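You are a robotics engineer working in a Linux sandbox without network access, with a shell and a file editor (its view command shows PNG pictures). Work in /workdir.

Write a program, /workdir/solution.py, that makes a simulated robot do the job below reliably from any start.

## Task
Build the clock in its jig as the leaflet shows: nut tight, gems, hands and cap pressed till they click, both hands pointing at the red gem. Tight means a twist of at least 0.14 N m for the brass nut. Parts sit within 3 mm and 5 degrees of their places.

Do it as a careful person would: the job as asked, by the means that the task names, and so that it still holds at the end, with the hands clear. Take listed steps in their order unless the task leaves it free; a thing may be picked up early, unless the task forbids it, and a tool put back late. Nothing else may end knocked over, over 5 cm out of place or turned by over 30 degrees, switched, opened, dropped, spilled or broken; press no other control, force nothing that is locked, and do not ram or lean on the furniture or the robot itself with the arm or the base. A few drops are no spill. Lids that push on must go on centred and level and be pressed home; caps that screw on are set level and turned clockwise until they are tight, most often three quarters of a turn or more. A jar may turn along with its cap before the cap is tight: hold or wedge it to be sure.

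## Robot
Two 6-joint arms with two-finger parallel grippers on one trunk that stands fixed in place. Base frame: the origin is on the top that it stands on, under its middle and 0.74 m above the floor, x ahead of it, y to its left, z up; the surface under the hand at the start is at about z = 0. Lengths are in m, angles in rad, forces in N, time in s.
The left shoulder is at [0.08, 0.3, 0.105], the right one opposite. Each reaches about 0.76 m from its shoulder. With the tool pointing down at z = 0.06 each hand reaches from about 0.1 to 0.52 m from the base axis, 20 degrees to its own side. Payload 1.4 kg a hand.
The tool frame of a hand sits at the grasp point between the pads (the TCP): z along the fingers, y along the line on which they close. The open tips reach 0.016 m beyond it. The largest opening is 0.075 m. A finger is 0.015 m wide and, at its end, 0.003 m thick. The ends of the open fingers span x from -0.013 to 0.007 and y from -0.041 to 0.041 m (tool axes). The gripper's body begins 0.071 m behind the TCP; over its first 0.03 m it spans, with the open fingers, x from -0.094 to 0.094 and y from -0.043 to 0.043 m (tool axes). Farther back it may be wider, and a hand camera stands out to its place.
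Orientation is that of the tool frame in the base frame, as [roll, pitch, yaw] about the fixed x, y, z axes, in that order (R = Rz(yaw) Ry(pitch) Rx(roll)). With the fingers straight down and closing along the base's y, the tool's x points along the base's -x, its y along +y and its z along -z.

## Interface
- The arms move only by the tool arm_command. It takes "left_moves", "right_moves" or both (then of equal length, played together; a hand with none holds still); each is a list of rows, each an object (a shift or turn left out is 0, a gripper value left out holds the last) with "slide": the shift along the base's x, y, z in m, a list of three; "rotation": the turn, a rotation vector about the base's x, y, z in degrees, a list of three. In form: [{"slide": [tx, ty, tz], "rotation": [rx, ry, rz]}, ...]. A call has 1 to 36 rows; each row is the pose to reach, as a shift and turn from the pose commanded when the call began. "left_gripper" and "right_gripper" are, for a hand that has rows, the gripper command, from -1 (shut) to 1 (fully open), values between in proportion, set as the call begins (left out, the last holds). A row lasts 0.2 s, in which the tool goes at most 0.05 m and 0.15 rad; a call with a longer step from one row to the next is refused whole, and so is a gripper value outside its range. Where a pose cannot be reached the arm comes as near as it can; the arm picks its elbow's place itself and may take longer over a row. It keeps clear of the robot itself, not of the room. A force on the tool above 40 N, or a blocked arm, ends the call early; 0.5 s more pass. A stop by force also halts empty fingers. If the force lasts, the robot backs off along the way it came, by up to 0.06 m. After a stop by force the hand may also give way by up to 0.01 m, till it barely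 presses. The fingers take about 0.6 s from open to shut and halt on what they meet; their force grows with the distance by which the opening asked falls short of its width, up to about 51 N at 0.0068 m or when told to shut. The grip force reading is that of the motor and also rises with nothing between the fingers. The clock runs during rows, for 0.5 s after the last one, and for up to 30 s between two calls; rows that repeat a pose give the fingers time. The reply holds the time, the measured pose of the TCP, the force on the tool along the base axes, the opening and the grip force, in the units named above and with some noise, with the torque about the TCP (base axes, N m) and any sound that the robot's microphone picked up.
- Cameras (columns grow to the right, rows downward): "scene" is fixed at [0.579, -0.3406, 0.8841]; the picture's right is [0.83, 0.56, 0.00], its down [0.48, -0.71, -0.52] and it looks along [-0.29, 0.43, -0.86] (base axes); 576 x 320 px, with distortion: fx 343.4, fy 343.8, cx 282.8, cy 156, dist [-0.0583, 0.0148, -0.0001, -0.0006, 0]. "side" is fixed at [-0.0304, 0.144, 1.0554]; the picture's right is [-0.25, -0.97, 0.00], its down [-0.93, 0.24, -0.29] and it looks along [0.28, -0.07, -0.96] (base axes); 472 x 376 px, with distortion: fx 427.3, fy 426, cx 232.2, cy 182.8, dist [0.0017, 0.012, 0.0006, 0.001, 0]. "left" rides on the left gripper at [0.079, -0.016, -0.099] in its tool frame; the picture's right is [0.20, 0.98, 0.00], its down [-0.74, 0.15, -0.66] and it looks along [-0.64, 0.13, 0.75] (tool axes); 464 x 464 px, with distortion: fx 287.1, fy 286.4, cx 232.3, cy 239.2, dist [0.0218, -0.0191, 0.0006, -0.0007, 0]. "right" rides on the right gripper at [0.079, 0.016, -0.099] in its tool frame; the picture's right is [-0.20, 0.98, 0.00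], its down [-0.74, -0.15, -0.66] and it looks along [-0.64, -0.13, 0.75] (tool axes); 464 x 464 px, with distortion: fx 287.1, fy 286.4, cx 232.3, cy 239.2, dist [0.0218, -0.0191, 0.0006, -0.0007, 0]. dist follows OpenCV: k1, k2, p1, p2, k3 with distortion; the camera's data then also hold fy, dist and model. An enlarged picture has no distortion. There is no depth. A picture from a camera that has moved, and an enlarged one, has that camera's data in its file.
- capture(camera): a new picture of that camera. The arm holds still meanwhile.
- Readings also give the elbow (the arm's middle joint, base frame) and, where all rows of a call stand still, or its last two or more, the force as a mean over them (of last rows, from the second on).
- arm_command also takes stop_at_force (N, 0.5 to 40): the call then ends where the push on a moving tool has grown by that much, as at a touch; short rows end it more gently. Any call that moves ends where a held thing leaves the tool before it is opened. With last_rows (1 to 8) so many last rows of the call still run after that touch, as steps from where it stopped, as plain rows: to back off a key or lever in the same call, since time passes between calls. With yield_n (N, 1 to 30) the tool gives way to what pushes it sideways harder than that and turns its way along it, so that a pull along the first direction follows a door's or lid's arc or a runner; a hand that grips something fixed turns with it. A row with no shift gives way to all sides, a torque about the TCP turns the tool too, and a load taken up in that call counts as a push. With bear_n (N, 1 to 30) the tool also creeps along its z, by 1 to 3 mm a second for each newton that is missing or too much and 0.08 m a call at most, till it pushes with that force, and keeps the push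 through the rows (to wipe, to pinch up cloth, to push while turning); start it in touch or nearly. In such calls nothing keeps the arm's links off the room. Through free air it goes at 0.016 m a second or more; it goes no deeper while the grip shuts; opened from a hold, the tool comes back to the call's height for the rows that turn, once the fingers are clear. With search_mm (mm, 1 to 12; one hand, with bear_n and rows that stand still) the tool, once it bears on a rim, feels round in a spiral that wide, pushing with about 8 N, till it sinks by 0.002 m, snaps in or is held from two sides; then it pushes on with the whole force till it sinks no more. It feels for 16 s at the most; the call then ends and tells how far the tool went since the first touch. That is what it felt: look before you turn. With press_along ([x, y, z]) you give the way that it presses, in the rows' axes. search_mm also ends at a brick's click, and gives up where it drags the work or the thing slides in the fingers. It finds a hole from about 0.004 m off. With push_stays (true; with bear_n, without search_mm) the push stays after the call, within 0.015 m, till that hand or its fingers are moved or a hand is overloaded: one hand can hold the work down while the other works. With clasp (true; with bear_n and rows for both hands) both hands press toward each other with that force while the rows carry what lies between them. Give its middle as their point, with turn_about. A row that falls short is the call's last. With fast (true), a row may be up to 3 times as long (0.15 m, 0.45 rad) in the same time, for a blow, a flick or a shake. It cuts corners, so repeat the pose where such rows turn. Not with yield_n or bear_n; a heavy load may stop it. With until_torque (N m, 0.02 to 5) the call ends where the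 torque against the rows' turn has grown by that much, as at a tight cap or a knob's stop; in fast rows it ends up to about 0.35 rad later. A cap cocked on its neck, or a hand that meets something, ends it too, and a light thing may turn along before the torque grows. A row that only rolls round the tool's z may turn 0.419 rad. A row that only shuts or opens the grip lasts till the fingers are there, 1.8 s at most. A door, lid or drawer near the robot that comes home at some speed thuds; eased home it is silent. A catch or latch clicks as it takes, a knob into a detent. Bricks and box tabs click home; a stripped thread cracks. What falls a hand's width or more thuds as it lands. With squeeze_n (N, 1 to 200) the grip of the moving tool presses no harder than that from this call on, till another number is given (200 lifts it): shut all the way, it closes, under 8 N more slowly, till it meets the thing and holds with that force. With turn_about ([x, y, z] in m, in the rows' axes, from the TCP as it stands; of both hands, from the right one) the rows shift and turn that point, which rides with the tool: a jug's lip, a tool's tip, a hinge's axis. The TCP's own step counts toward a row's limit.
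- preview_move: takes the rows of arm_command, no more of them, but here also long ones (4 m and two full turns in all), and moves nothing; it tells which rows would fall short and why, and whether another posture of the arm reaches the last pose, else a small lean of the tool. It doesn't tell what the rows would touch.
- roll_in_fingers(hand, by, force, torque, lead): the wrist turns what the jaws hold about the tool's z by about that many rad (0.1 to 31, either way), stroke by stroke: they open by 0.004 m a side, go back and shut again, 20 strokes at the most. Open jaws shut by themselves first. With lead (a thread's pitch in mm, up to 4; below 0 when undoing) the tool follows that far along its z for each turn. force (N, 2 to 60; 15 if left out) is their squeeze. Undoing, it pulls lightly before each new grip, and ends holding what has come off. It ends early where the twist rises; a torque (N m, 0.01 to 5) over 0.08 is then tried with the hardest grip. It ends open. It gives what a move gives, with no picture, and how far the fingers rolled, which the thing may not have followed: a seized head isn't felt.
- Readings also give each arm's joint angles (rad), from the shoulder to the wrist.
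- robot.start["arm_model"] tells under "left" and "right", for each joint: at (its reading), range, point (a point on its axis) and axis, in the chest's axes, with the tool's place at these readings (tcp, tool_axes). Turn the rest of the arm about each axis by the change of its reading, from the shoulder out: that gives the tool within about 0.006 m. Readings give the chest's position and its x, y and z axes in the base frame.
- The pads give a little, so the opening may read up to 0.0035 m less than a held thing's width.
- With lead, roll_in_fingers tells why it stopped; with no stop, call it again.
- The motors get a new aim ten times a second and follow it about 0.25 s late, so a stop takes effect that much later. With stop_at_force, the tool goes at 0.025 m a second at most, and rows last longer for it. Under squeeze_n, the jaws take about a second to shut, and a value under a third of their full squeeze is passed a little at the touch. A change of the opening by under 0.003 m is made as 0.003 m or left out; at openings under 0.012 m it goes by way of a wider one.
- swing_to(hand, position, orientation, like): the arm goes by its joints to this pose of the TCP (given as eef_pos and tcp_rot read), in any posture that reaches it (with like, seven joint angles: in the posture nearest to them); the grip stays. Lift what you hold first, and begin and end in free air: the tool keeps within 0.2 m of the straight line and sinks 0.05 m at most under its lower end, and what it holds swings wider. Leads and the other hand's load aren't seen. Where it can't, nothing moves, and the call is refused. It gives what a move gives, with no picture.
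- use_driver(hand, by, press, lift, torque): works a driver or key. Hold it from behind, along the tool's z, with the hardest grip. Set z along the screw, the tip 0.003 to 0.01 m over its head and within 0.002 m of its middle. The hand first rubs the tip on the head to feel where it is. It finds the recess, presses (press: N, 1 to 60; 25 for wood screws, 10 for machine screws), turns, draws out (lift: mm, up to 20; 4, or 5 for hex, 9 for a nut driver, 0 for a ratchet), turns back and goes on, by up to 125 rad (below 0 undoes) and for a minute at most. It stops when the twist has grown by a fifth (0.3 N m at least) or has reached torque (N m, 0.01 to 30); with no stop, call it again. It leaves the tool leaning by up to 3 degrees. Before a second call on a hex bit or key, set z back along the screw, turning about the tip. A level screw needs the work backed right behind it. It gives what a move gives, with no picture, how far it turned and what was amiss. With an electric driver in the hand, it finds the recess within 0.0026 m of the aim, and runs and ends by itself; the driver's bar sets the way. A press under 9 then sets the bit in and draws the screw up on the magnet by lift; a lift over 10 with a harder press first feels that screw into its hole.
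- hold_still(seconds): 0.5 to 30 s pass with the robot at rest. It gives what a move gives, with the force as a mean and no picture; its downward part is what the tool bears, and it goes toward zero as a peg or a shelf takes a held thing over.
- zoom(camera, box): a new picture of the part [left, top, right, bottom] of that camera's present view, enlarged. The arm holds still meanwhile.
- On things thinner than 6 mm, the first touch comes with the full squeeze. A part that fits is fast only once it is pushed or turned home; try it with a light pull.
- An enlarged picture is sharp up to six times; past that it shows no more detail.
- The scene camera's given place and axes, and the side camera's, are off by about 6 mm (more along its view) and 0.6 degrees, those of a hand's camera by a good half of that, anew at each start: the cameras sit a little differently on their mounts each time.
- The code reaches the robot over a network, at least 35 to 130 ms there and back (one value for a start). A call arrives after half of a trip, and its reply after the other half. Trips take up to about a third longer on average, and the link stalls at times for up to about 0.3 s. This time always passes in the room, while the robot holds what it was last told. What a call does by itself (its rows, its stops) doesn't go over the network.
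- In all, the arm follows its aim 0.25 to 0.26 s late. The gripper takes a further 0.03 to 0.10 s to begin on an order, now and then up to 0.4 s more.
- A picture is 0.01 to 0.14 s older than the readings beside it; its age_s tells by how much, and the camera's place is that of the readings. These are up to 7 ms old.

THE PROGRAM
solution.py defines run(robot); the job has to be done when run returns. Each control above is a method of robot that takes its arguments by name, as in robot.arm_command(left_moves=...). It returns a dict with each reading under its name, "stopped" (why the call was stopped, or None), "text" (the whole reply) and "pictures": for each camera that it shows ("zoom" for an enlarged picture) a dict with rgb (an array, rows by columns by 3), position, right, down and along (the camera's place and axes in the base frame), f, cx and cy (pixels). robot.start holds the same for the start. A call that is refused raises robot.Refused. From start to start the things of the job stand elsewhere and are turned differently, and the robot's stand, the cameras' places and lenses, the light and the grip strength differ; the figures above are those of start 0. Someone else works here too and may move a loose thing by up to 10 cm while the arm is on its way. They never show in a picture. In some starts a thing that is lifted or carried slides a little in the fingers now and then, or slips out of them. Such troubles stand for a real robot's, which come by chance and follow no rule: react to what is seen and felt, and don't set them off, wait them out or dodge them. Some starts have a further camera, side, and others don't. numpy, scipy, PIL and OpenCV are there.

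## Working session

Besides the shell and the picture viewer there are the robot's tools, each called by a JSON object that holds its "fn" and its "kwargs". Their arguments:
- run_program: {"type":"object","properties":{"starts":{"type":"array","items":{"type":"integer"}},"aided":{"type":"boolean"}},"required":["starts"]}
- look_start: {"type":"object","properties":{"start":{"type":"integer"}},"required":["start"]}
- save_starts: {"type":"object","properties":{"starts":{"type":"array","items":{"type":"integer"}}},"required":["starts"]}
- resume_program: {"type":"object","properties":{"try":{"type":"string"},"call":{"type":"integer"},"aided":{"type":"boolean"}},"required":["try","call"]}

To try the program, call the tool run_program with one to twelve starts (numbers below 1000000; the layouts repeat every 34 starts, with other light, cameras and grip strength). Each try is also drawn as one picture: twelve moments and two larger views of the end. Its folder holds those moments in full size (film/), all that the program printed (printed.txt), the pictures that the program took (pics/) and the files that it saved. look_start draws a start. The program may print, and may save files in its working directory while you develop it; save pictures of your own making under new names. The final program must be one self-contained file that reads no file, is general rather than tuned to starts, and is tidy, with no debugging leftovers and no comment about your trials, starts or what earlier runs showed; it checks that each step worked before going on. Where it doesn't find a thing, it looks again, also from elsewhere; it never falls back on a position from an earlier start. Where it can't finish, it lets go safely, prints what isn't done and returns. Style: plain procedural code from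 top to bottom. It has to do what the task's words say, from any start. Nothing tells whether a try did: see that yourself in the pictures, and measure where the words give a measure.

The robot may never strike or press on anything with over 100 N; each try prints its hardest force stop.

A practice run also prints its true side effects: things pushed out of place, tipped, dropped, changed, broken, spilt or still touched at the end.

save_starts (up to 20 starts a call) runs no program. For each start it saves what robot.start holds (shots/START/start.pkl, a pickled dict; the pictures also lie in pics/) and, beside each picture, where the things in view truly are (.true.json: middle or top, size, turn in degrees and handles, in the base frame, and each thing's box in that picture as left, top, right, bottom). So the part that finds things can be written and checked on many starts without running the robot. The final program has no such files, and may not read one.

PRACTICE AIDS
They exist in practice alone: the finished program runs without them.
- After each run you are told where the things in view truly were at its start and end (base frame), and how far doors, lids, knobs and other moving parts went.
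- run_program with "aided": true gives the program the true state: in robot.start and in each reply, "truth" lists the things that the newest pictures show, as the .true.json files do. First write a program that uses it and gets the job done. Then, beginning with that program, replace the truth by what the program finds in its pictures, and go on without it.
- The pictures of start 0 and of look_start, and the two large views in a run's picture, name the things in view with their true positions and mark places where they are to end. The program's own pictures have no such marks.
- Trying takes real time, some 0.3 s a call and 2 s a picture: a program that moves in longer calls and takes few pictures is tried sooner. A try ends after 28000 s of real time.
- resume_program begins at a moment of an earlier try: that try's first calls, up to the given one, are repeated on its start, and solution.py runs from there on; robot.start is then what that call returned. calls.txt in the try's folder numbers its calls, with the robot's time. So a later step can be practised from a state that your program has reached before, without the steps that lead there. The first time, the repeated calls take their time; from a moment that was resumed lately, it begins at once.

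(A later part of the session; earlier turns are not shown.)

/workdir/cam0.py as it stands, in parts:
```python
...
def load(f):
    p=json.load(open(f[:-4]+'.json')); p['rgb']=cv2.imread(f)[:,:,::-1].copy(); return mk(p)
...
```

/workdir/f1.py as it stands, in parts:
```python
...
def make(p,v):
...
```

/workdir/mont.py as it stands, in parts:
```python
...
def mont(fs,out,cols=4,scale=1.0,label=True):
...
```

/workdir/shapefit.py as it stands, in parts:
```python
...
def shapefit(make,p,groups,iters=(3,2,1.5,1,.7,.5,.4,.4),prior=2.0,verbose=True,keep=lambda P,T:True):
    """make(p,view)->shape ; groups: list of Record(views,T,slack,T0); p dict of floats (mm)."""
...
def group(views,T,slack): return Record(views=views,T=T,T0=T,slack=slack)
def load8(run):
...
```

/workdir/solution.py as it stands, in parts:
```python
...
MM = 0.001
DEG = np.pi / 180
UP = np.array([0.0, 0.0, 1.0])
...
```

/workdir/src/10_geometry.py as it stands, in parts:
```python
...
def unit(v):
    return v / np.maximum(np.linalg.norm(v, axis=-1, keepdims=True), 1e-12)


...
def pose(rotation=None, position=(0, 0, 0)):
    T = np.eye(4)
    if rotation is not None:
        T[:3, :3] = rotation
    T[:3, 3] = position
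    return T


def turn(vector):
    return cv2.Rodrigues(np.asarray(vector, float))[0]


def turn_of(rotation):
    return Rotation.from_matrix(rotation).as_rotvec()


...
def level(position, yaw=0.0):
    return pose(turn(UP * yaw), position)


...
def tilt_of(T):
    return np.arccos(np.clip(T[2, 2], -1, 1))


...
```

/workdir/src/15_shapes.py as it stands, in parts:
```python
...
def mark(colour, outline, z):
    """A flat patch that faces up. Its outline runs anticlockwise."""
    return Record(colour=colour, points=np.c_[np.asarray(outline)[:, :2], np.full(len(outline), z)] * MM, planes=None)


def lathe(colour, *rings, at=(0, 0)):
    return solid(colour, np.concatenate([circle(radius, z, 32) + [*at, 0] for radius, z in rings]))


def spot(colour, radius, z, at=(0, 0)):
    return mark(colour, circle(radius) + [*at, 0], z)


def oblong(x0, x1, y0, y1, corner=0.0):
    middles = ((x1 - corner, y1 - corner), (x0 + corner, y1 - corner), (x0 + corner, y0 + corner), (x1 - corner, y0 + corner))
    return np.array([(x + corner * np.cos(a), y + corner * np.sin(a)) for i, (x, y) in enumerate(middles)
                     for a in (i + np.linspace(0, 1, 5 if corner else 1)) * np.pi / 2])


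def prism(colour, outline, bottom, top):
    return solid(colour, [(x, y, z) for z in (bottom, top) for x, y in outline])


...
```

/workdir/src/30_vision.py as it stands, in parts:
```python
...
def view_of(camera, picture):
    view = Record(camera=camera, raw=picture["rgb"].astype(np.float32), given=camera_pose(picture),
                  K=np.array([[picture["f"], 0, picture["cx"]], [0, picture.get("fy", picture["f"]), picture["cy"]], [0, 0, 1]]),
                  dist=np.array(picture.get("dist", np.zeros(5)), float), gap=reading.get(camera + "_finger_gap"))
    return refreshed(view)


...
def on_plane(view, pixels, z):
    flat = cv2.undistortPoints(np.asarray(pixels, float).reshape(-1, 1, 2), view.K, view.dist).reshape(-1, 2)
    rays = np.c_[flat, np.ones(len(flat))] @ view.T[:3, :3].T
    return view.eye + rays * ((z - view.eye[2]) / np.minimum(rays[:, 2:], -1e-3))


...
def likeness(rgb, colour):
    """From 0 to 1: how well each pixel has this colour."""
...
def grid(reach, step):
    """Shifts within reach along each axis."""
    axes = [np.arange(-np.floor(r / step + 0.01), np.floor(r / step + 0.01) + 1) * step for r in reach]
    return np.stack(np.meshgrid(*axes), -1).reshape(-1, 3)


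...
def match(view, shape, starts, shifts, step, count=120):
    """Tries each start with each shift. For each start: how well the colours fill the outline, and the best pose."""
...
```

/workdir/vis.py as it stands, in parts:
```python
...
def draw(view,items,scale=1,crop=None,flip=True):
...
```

View /workdir/v/a.png

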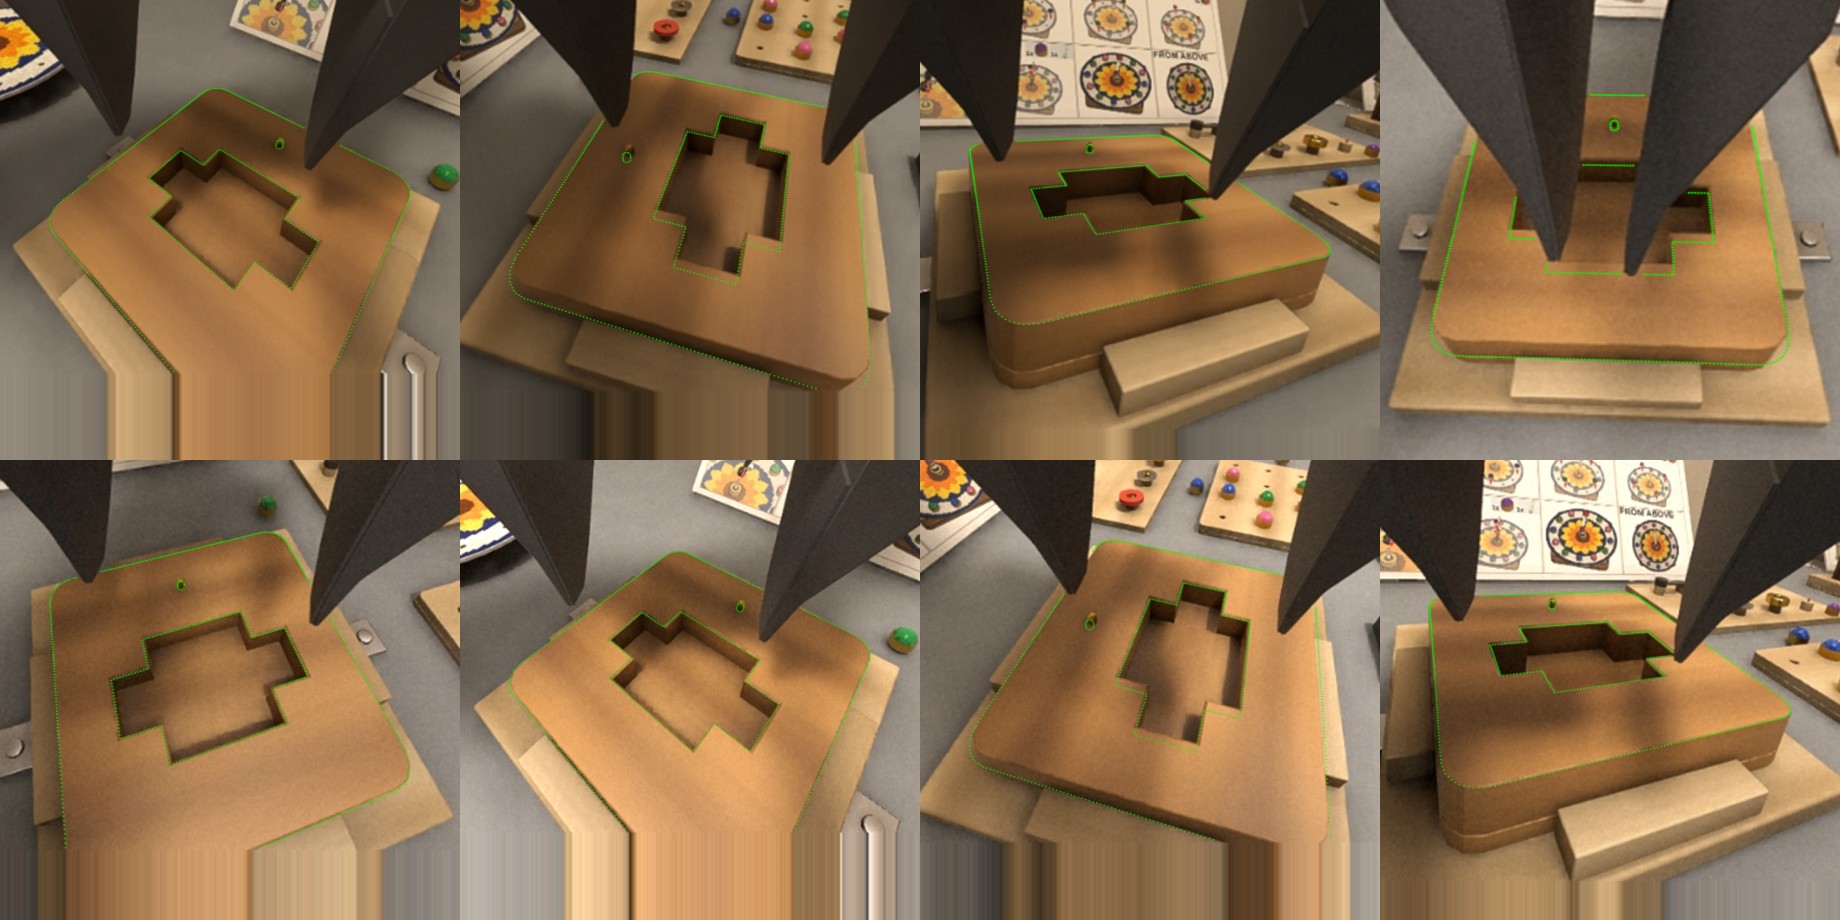

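```bash
cd /workdir && cat > f4.py <<'E'
from shapefit import *
pb=dict(c=12,x0=-37,x1=25,y=28,s0=-20,s1=8,sy=47.5,peg=50,pr=2.2,ph=5,cz=1,pl=94,pz=10,rz=20,rl=38,r0=76,r1=90,z=36)
def base(p,v=None):
    z=p['z']; x0,x1,y,s0,s1,sy=[p[k] for k in 'x0 x1 y s0 s1 sy'.split()]
    half=[(x1,y),(s1,y),(s1,sy),(s0,sy),(s0,y),(x0,y)]
    cross=half+[(a,-b) for a,b in half[::-1]]
    top=oblong(-75,75,-75,75,p['c']); rail=oblong(p['r0'],p['r1'],-p['rl'],p['rl'])
    return [prism('pine',oblong(-p['pl'],p['pl'],-p['pl'],p['pl']),0,p['pz']),prism('oak',top,p['pz'],z-p['cz']-.2),mark(None,top,z),mark(None,cross,z-p['cz']),lathe(None,(p['pr'],z),(p['pr'],z+p['ph']-1.5),(1.2,z+p['ph']),at=(p['peg'],0))]+[prism(None,rail@turn(UP*k*np.pi/2)[:2,:2],p['pz'],p['rz']) for k in range(4)]
if __name__=='__main__':
    G=[]; ims=[]
    for run in ('008_start0','008_start68'):
        T,vs=load8(run)
        for i in (6,14,15,16,17):
            v=vs[i]; sh=base(pb)
            c=match(v,sh,[level([.336,.13,z]) for z in (-.01,0,.01,.02)],grid([.04,.04,0],.005),.005)
            f=max((fit([v],sh,T0,[.08]*3+[.03]*3,.012) for sc,T0 in c),key=lambda f:f.quality); print(i,round(f.quality,2),f.T[:3,3]/MM,turn_of(f.T[:3,:3])/DEG)
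            G.append(group([v],f.T,[.08]*3+[.03]*3))
    pb=shapefit(base,pb,G,iters=(4,3,3,2,2,1.5,1,.7,.5),prior=4)
    mont([draw(g.views[0],[(base(pb),g.T)],2)[150:850,100:900] for g in G[4:]],'v/a.png',3,.8)
E
time python3 f4.py
```

```text
left True [-2.34  2.2   3.53] [136. 126. 113.]
right True [ 5.02 -1.15 -2.03] [125. 118. 111.]
6 0.51 [340.86 116.82   8.94] [-2.29 -2.62 -0.11]
14 0.48 [341.9  121.6    4.13] [-0.15 -3.56  0.23]
15 0.53 [343.25 119.     6.52] [-0.97 -3.35  0.04]
16 0.5 [341.65 120.39   6.11] [-1.31 -2.66  0.01]
17 0.44 [337.56 120.56  17.31] [-1.34 -2.47  0.62]
left True [-7.98 -0.77  8.1 ] [155. 147. 137.]
right True [-2.06 -3.23  3.68] [164. 145. 132.]
6 0.49 [341.85 116.56   9.58] [-1.86 -2.94 -0.27]
14 0.47 [342.86 122.15   4.  ] [ 0.55 -3.65  0.07]
15 0.56 [343.54 119.95   6.9 ] [-0.44 -3.54  0.25]
16 0.49 [344.22 120.36   5.81] [-1.2  -3.35  0.24]
17 0.43 [339.91 120.09  16.88] [-1.07 -3.09  0.9 ]
q [0.67 0.64 0.63 0.63 0.52 0.64 0.6  0.59 0.63 0.52] 
 {'c': 12.39, 'x0': -36.74, 'x1': 24.4, 'y': 27.43, 's0': -19.79, 's1': 7.84, 'sy': 47.67, 'peg': 50.76, 'pr': 1.44, 'ph': 4.43, 'cz': 0.47, 'pl': 94.2, 'pz': 9.12, 'rz': 20.66, 'rl': 38.11, 'r0': 76.02, 'r1': 91.58, 'z': 36.13}
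real	0m14.760s
user	0m23.746s
sys	0m0.431s
```

View /workdir/v/a.png

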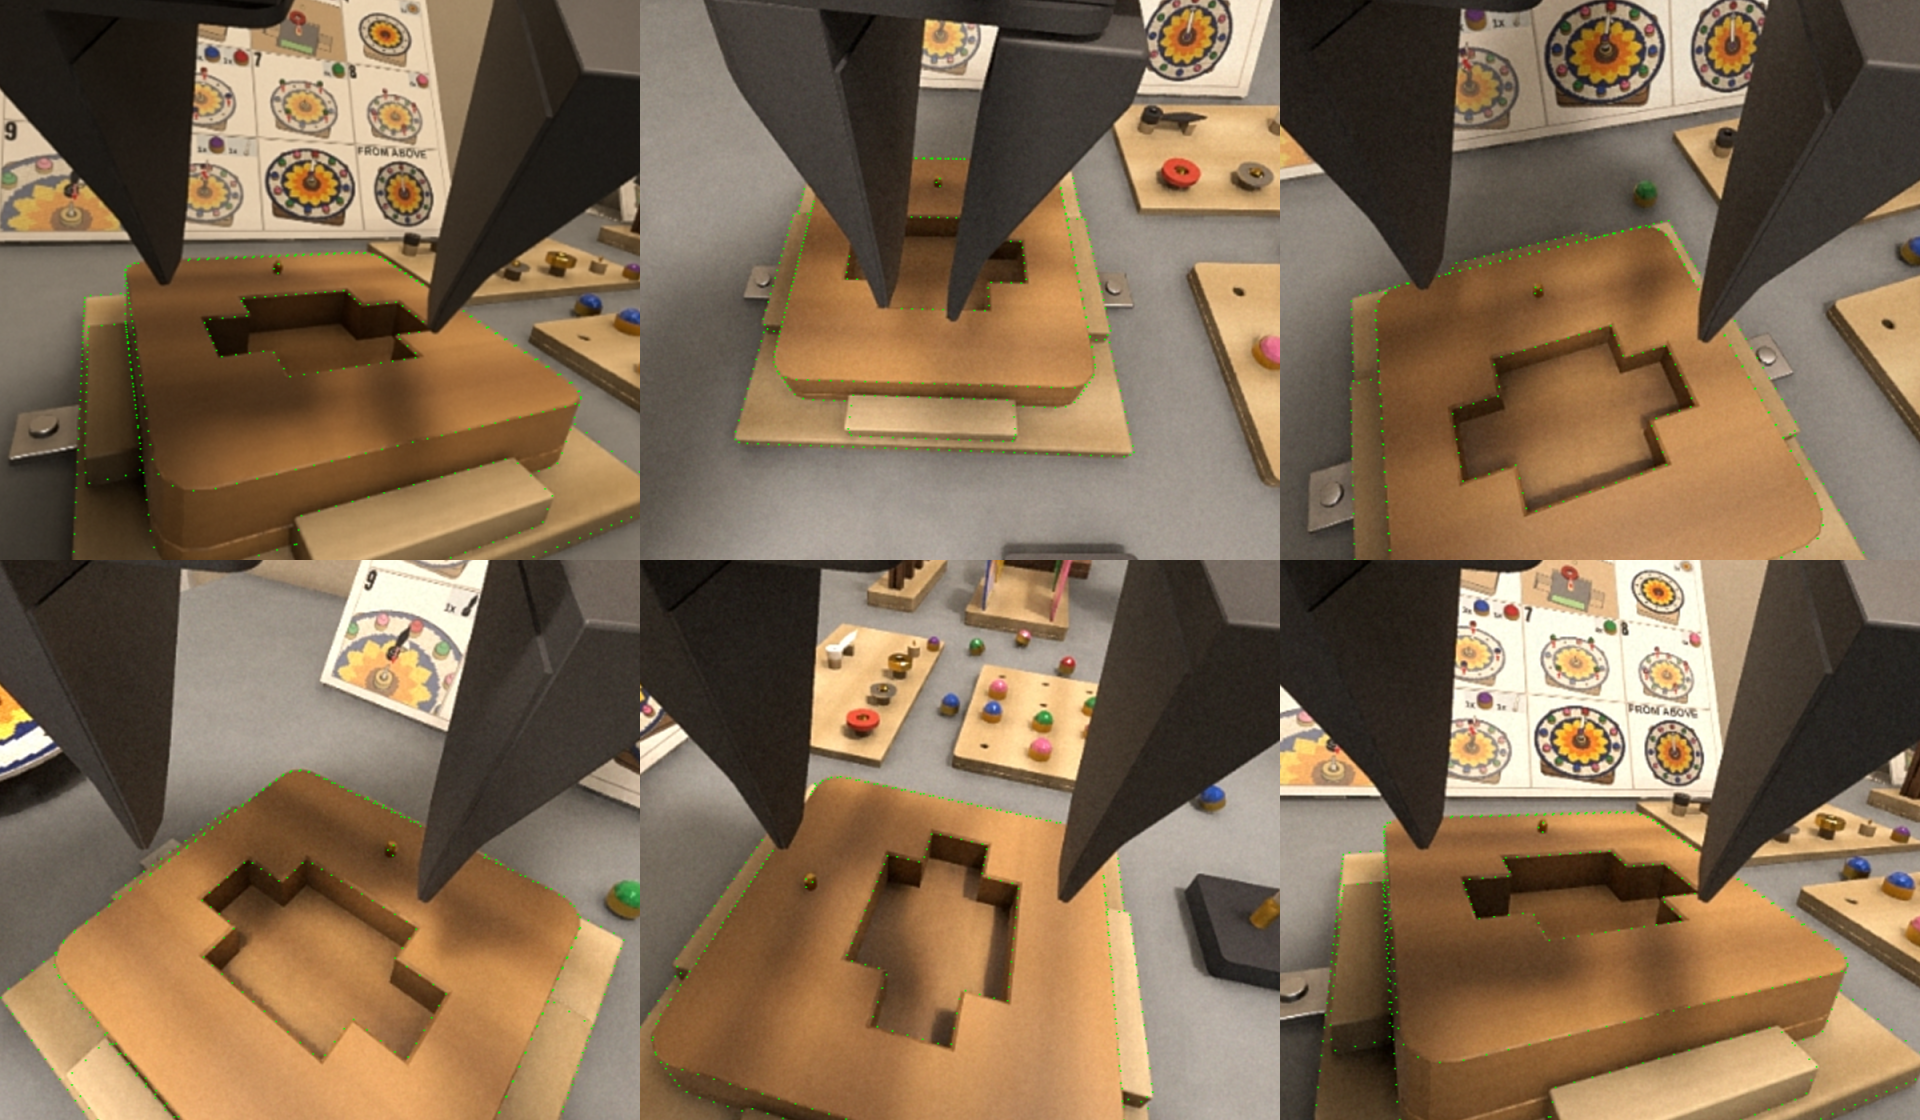

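```bash
cd /workdir && cat > f5.py <<'E'
from shapefit import *
D={}
for run in ('008_start0','008_start68'):
    T,vs=load8(run); D[run]=(T,[Record(**vars(v)) for v in vs])
def job(make,p,where,idx,reach=.025,yaws=(0,),runs=D,step=.003,prior=2,zs=(-.01,0,.01)):
    G=[]
    for run in runs:
        for i in idx:
            v=D[run][1][i]; sh=make(p)
            c=match(v,sh,[level(np.array(where)+z*UP,a*DEG) for z in zs for a in yaws],grid([reach,reach,0],step),step)
            f=max((fit([v],sh,T0,[.07]*3+[.02]*3,2*step) for sc,T0 in c[:3]),key=lambda f:f.quality)
            if f.quality>.35: G.append(group([v],f.T,[.07]*3+[.03]*3))
    p=shapefit(make,p,G,iters=(2,2,1.5,1,.7,.5,.4),prior=prior)
    return [draw(g.views[0],[(make(p),g.T)],3,300) for g in G[:3]]
def mov(p,v=None):
    h=p['h']
    return [prism('black',oblong(p['x0'],p['x0']+60,-27,27,p['c']),0,h),mark('label',oblong(p['l0'],p['l1'],-p['ly'],p['ly']),h+.1),
      lathe('brass',(p['r1'],h),(p['r1'],p['z1']-1),(p['r1']-1,p['z1'])),lathe('steel',(p['r2'],p['z1']),(p['r2'],p['z2']-.7),(p['r2']-.7,p['z2'])),lathe('steel',(p['r3'],p['z2']),(p['r3'],p['z3']-1),(p['r3']-.7,p['z3']))]
def tray(p,v=None): return [prism('pine',oblong(-p['x'],p['x'],-p['y'],p['y'],p['c']),12-p['h'],12)]+[spot(None,p['r'],11.5,(x,y)) for x in (-40,0,40) for y in (-60,-20,20,60)]
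def ring(col,R,h): return lambda p,v=None:[lathe(col,(R-p['ch'],0),(R,p['ch']),(R,p['h']-p['ch']),(R-p['ch'],p['h'])),spot(None,p['r'],p['h'])]
def hand(col):
    def f(p,v=None):
        half=[(6,p['w0']),(p['xm'],p['wm']),(p['L'],p['wt'])]
        return [lathe(col,(p['R'],0),(p['R'],8)),prism(col,half+[(a,-b) for a,b in half],p['b0'],p['b1']),spot(None,p['r'],8)]
    return f
def board(p,v=None):
    return [prism('pine',oblong(p['x0'],p['x1'],p['y0'],p['y1'],1),0,8)]+[lathe(c,(r,18),(r,18+h),at=(-30,y)) for c,r,h,y in (('rubber',12,4,75),('steel',11,2,25),('brass',11,8,-25))]+[lathe(c,(6.5,18),(6.5,26),at=(p['hx'],p[y])) for c,y in (('black','hy'),('white','my'))]+[lathe(None,(p['pr'],8),(p['pr'],18),at=(-30,-75))]
if __name__=='__main__':
  ims=[]
  ims+=job(mov,dict(h=18,x0=-36,c=3,l0=-32,l1=-20,ly=23,r1=4,z1=37,r2=2.75,z2=45,r3=1.5,z3=55),(.178,.071,0),(19,21),runs=['008_start68'])
  ims+=job(tray,dict(x=60,y=80,c=4,r=3,h=12),(.292,-.105,0),(22,8),.04,step=.005)
  ims+=job(board,dict(x0=-55,x1=55,y0=-110,y1=110,hx=30,hy=80,my=-20,pr=6),(.452,-.11,0),(24,26,28),.04,step=.005,prior=5)
  ims+=job(ring('rubber',12,4),dict(ch=.3,h=4,r=4.5),(.422,-.035,.018),(25,29,31))
  ims+=job(ring('steel',11,2),dict(ch=.2,h=2,r=4.5),(.422,-.085,.018),(25,29,31))
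  ims+=job(ring('brass',11,8),dict(ch=.7,h=8,r=4.5),(.422,-.135,.018),(25,27))
  ims+=job(hand('black'),dict(R=6.5,w0=2,xm=27,wm=6,L=42,wt=.5,b0=2,b1=4,r=3),(.482,-.03,.018),(25,29),yaws=(-90,))
  ims+=job(hand('white'),dict(R=6.5,w0=2,xm=35,wm=4,L=62,wt=.5,b0=2,b1=4,r=2),(.482,-.13,.018),(25,27),yaws=(-90,))
  mont(ims,'v/a.png',6)
E
time python3 f5.py
```

```text
left True [-2.34  2.2   3.53] [136. 126. 113.]
right True [ 5.02 -1.15 -2.03] [125. 118. 111.]
left True [-7.98 -0.77  8.1 ] [155. 147. 137.]
right True [-2.06 -3.23  3.68] [164. 145. 132.]
q [0.68 0.6 ] 
 {'h': 15.96, 'x0': -36.16, 'c': 2.63, 'l0': -32.48, 'l1': -20.18, 'ly': 23.27, 'r1': 4.0, 'z1': 33.69, 'r2': 2.57, 'z2': 41.76, 'r3': 1.13, 'z3': 54.91}
q [0.94 0.86 0.91 0.82] 
 {'x': 60.13, 'y': 80.37, 'c': 4.21, 'r': 2.42, 'h': 10.83}
q [0.53 0.45 0.52 0.52 0.44 0.48] 
 {'x0': -53.48, 'x1': 59.18, 'y0': -109.65, 'y1': 105.22, 'hx': 28.93, 'hy': 80.32, 'my': -20.22, 'pr': 5.85}
q [0.8  0.78 0.76 0.73 0.8  0.71] 
 {'ch': -0.13, 'h': 3.16, 'r': 4.34}
q [0.71 0.81 0.7  0.54 0.74 0.77] 
 {'ch': -0.04, 'h': -0.18, 'r': 4.47}
q [0.73 0.68 0.72 0.66] 
 {'ch': -0.52, 'h': 7.26, 'r': 4.5}
q [0.72 0.57 0.68 0.54] 
 {'R': 6.89, 'w0': 3.06, 'xm': 27.72, 'wm': 6.2, 'L': 41.53, 'wt': 1.09, 'b0': 2.29, 'b1': 2.91, 'r': 3.01}
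q [0.88 0.76 0.85 0.64] 
 {'R': 7.25, 'w0': 2.61, 'xm': 41.04, 'wm': 4.08, 'L': 63.84, 'wt': -0.02, 'b0': 0.92, 'b1': 3.32, 'r': 1.57}
real	0m11.592s
user	0m11.432s
sys	0m0.401s
```

View /workdir/v/a.png

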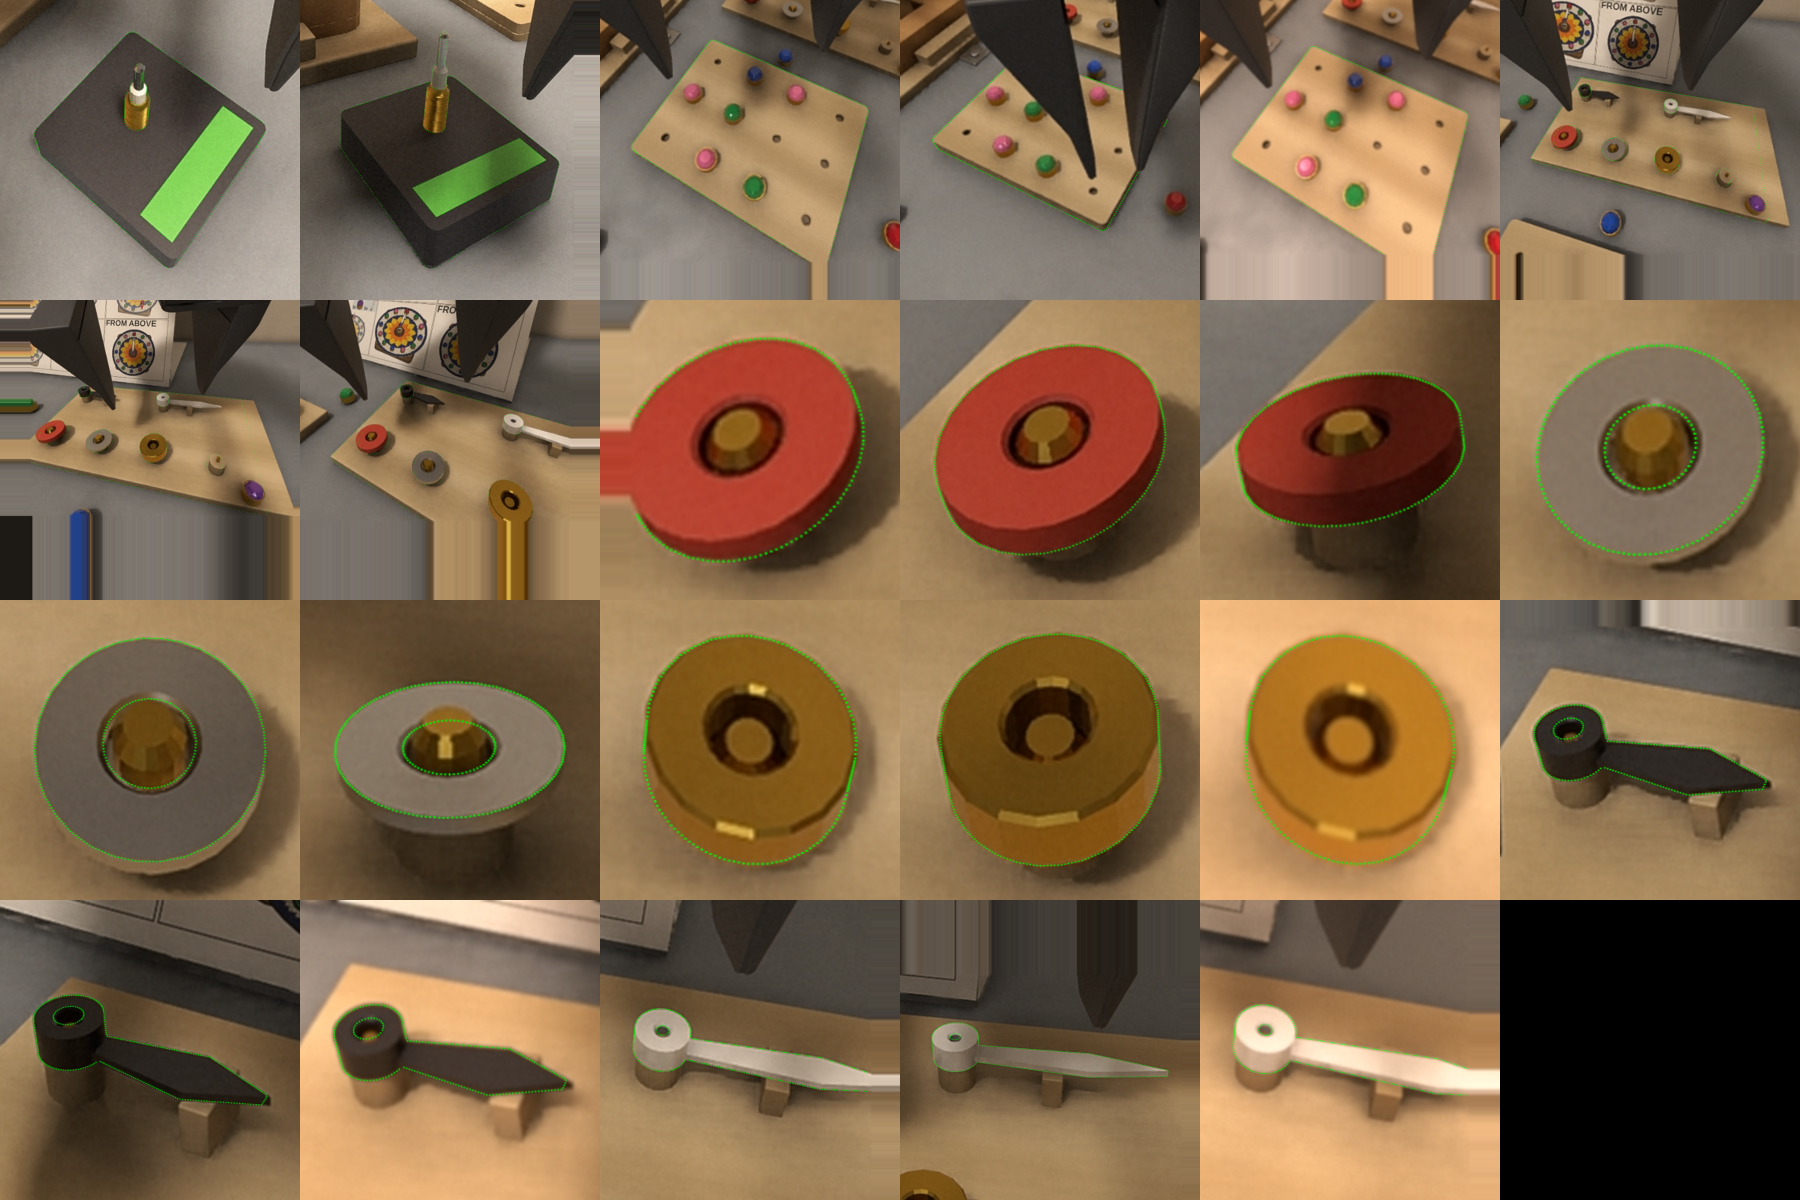

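```bash
cd /workdir && cat > f6.py <<'E'
from shapefit import *
import json
def png(f,cam='x'):
    p=json.load(open(f[:-4]+'.json')); p['rgb']=cv2.imread(f)[:,:,::-1].copy(); return view_of(cam,p)
table_colour['x']=np.float32([150,133,124])
def gem(col):
    return lambda p,v=None:[lathe('brass',(p['s0'],-p['sl']),(p['sr'],-p['sm']),(p['sr2'],0)),lathe('brass',(8-p['ch'],0),(8,p['ch']),(8,p['h'])),lathe(v.col if v else col,(p['d0'],p['h']),(p['d1'],p['h']+2.5),(p['d2'],p['H']))]
pg=dict(s0=1.2,sl=4,sr=2.5,sm=2,sr2=2.3,ch=.5,h=8,d0=7.4,d1=6.3,d2=3.8,H=13)
def blob(v,col):
    m=(likeness(v.rgb,col)>.5).astype(np.uint8); n,l,st,c=cv2.connectedComponentsWithStats(m); return [c[i] for i in np.argsort(-st[1:,4])[:2]+1 if st[i,4]>200]
if __name__=='__main__':
  G=[]
  for n,col,k in ((4,'pink',0),(5,'pink',0),(5,'pink',1),(6,'green',0),(11,'pink',0),(17,'green',0),(12,'green',0)):
    v=png(f'runs/005_start25/pics/{n:03d}_zoom.png'); v.col=col
    b=blob(v,col)
    if len(b)<=k: continue
    ray=unit(on_plane(v,b[k],0)[0]-v.eye); best=[]
    st=[]
    for dist in (.09,.105,.12,.14,.16,.19):
      for t in (0,30,60,90,120):
        for a in range(0,360,30 if t else 360):
            R=turn(UP*a*DEG)@turn([0,t*DEG,0]); st.append(pose(R,v.eye+ray*dist-R@[0,0,.0105]))
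    c=match(v,gem(col)(pg),st,grid([.006,.006,0],.0015)@v.T[:3,:3].T,.0015,80)
    f=max((fit([v],gem(col)(pg),T,[.3]*3+[.03]*3,.002) for s,T in c[:5]),key=lambda f:f.quality); print(n,round(c[0][0],2),round(f.quality,2),tilt_of(f.T)/DEG)
    if f.quality>.45: G.append(group([v],f.T,[.3]*3+[.03]*3))
  pg=shapefit(gem(''),pg,G,iters=(1,1,.7,.5,.4,.3),prior=1)
  ims=[draw(g.views[0],[(gem('')(pg,g.views[0]),g.T)],2,400) for g in G]
  cap=lambda p,v=None:[lathe('brass',(6.5,0),(6.5,p['h'])),lathe('purple',(p['d0'],p['h']),(p['d1'],p['h']+2.2),(p['d2'],12))]
  pc=dict(h=8,d0=6,d1=5,d2=3); v=png('runs/005_start25/pics/025_zoom.png'); ray=unit(on_plane(v,blob(v,'purple')[0],0)[0]-v.eye)
  c=match(v,cap(pc),[level(v.eye+ray*d-[0,0,.01]) for d in (.09,.105,.12,.14,.16,.19)],grid([.006,.006,0],.001)@v.T[:3,:3].T,.001)
  g=group([v],fit([v],cap(pc),c[0][1],[.05]*3+[.03]*3,.002).T,[.05]*3+[.03]*3); pc=shapefit(cap,pc,[g],iters=(1,1,.7,.5,.4,.3),prior=1)
  mont(ims+[draw(v,[(cap(pc),g.T)],2,400)],'v/a.png',4)
E
time python3 f6.py
```

```text
4 0.6 0.42 26.696706109011558
5 0.59 0.41 26.503199789308415
5 0.71 0.4 83.40932354037525
6 0.56 0.31 90.87567899050393
11 0.69 0.39 25.2006217030233
17 0.7 0.37 123.74793323253928
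q [] 
 {'s0': 1.2, 'sl': 4.0, 'sr': 2.5, 'sm': 2.0, 'sr2': 2.3, 'ch': 0.5, 'h': 8.0, 'd0': 7.4, 'd1': 6.3, 'd2': 3.8, 'H': 13.0}
q [0.54] 
 {'h': 8.03, 'd0': 5.84, 'd1': 4.94, 'd2': 3.16}
real	0m4.008s
user	0m4.024s
sys	0m0.159s
```

View /workdir/v/a.png

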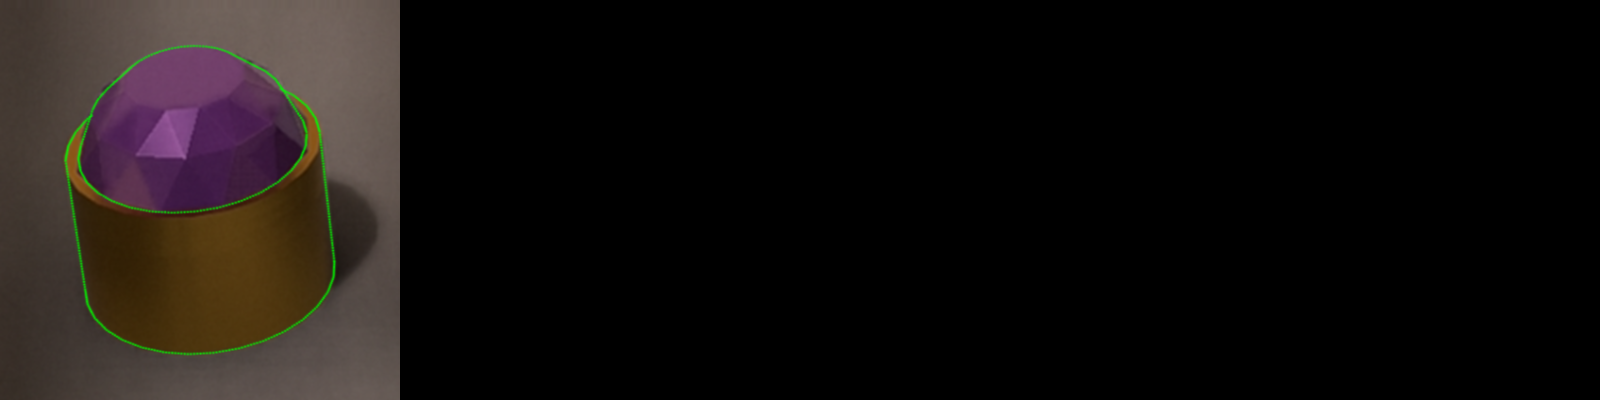

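```bash
cd /workdir && sed -i 's/f.quality>.45/f.quality>.25/; s/(p\[.d1.\],p\[.h.\]+2.5)/(p["d1"],p["h"]+2.7)/' f6.py && python3 f6.py | tail -4
```

```text
q [0.49 0.46 0.34 0.3  0.4  0.3 ] 
 {'s0': 1.29, 'sl': 4.57, 'sr': 2.47, 'sm': 2.05, 'sr2': 2.37, 'ch': 0.6, 'h': 8.3, 'd0': 7.43, 'd1': 6.56, 'd2': 3.94, 'H': 13.8}
q [0.54] 
 {'h': 8.03, 'd0': 5.84, 'd1': 4.94, 'd2': 3.16}
```

View /workdir/v/a.png

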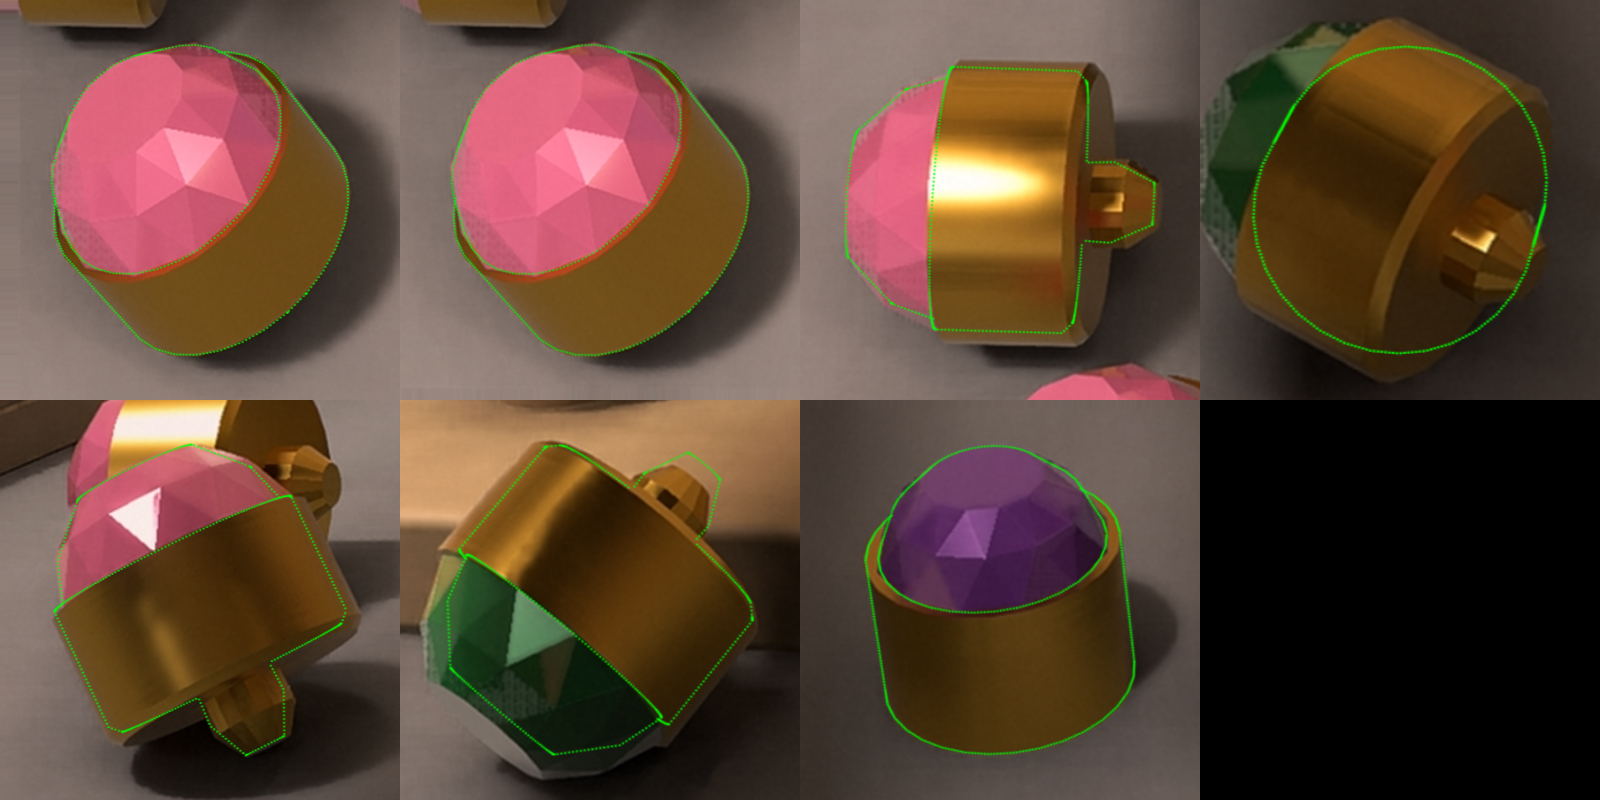

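```bash
cd /workdir && cat > f7.py <<'E'
from f6 import *
PAL=dict(red=(0,0,255),pink=(200,120,255),blue=(255,0,0),green=(0,160,0),purple=(160,0,120),brass=(0,200,255),pine=(120,150,170),oak=(30,80,150),table=(128,128,128),black=(40,40,40))
def lab(v):
    L=np.array([likeness(v.rgb,c) for c in PAL]); im=np.array(list(PAL.values()))[L.argmax(0)]*L.max(0)[...,None]
    return np.concatenate([v.raw[:,:,::-1],im],0).astype(np.uint8)
vs=[png(f'runs/005_start25/pics/{n:03d}_zoom.png') for n in (5,6,11,17)]
T,w=load8('008_start68'); vs+=[w[22],w[31]]
mont([lab(v) for v in vs],'v/a.png',6,.7)
E
python3 f7.py
```

```text
left True [-7.98 -0.77  8.1 ] [155. 147. 137.]
right True [-2.06 -3.23  3.68] [164. 145. 132.]
```

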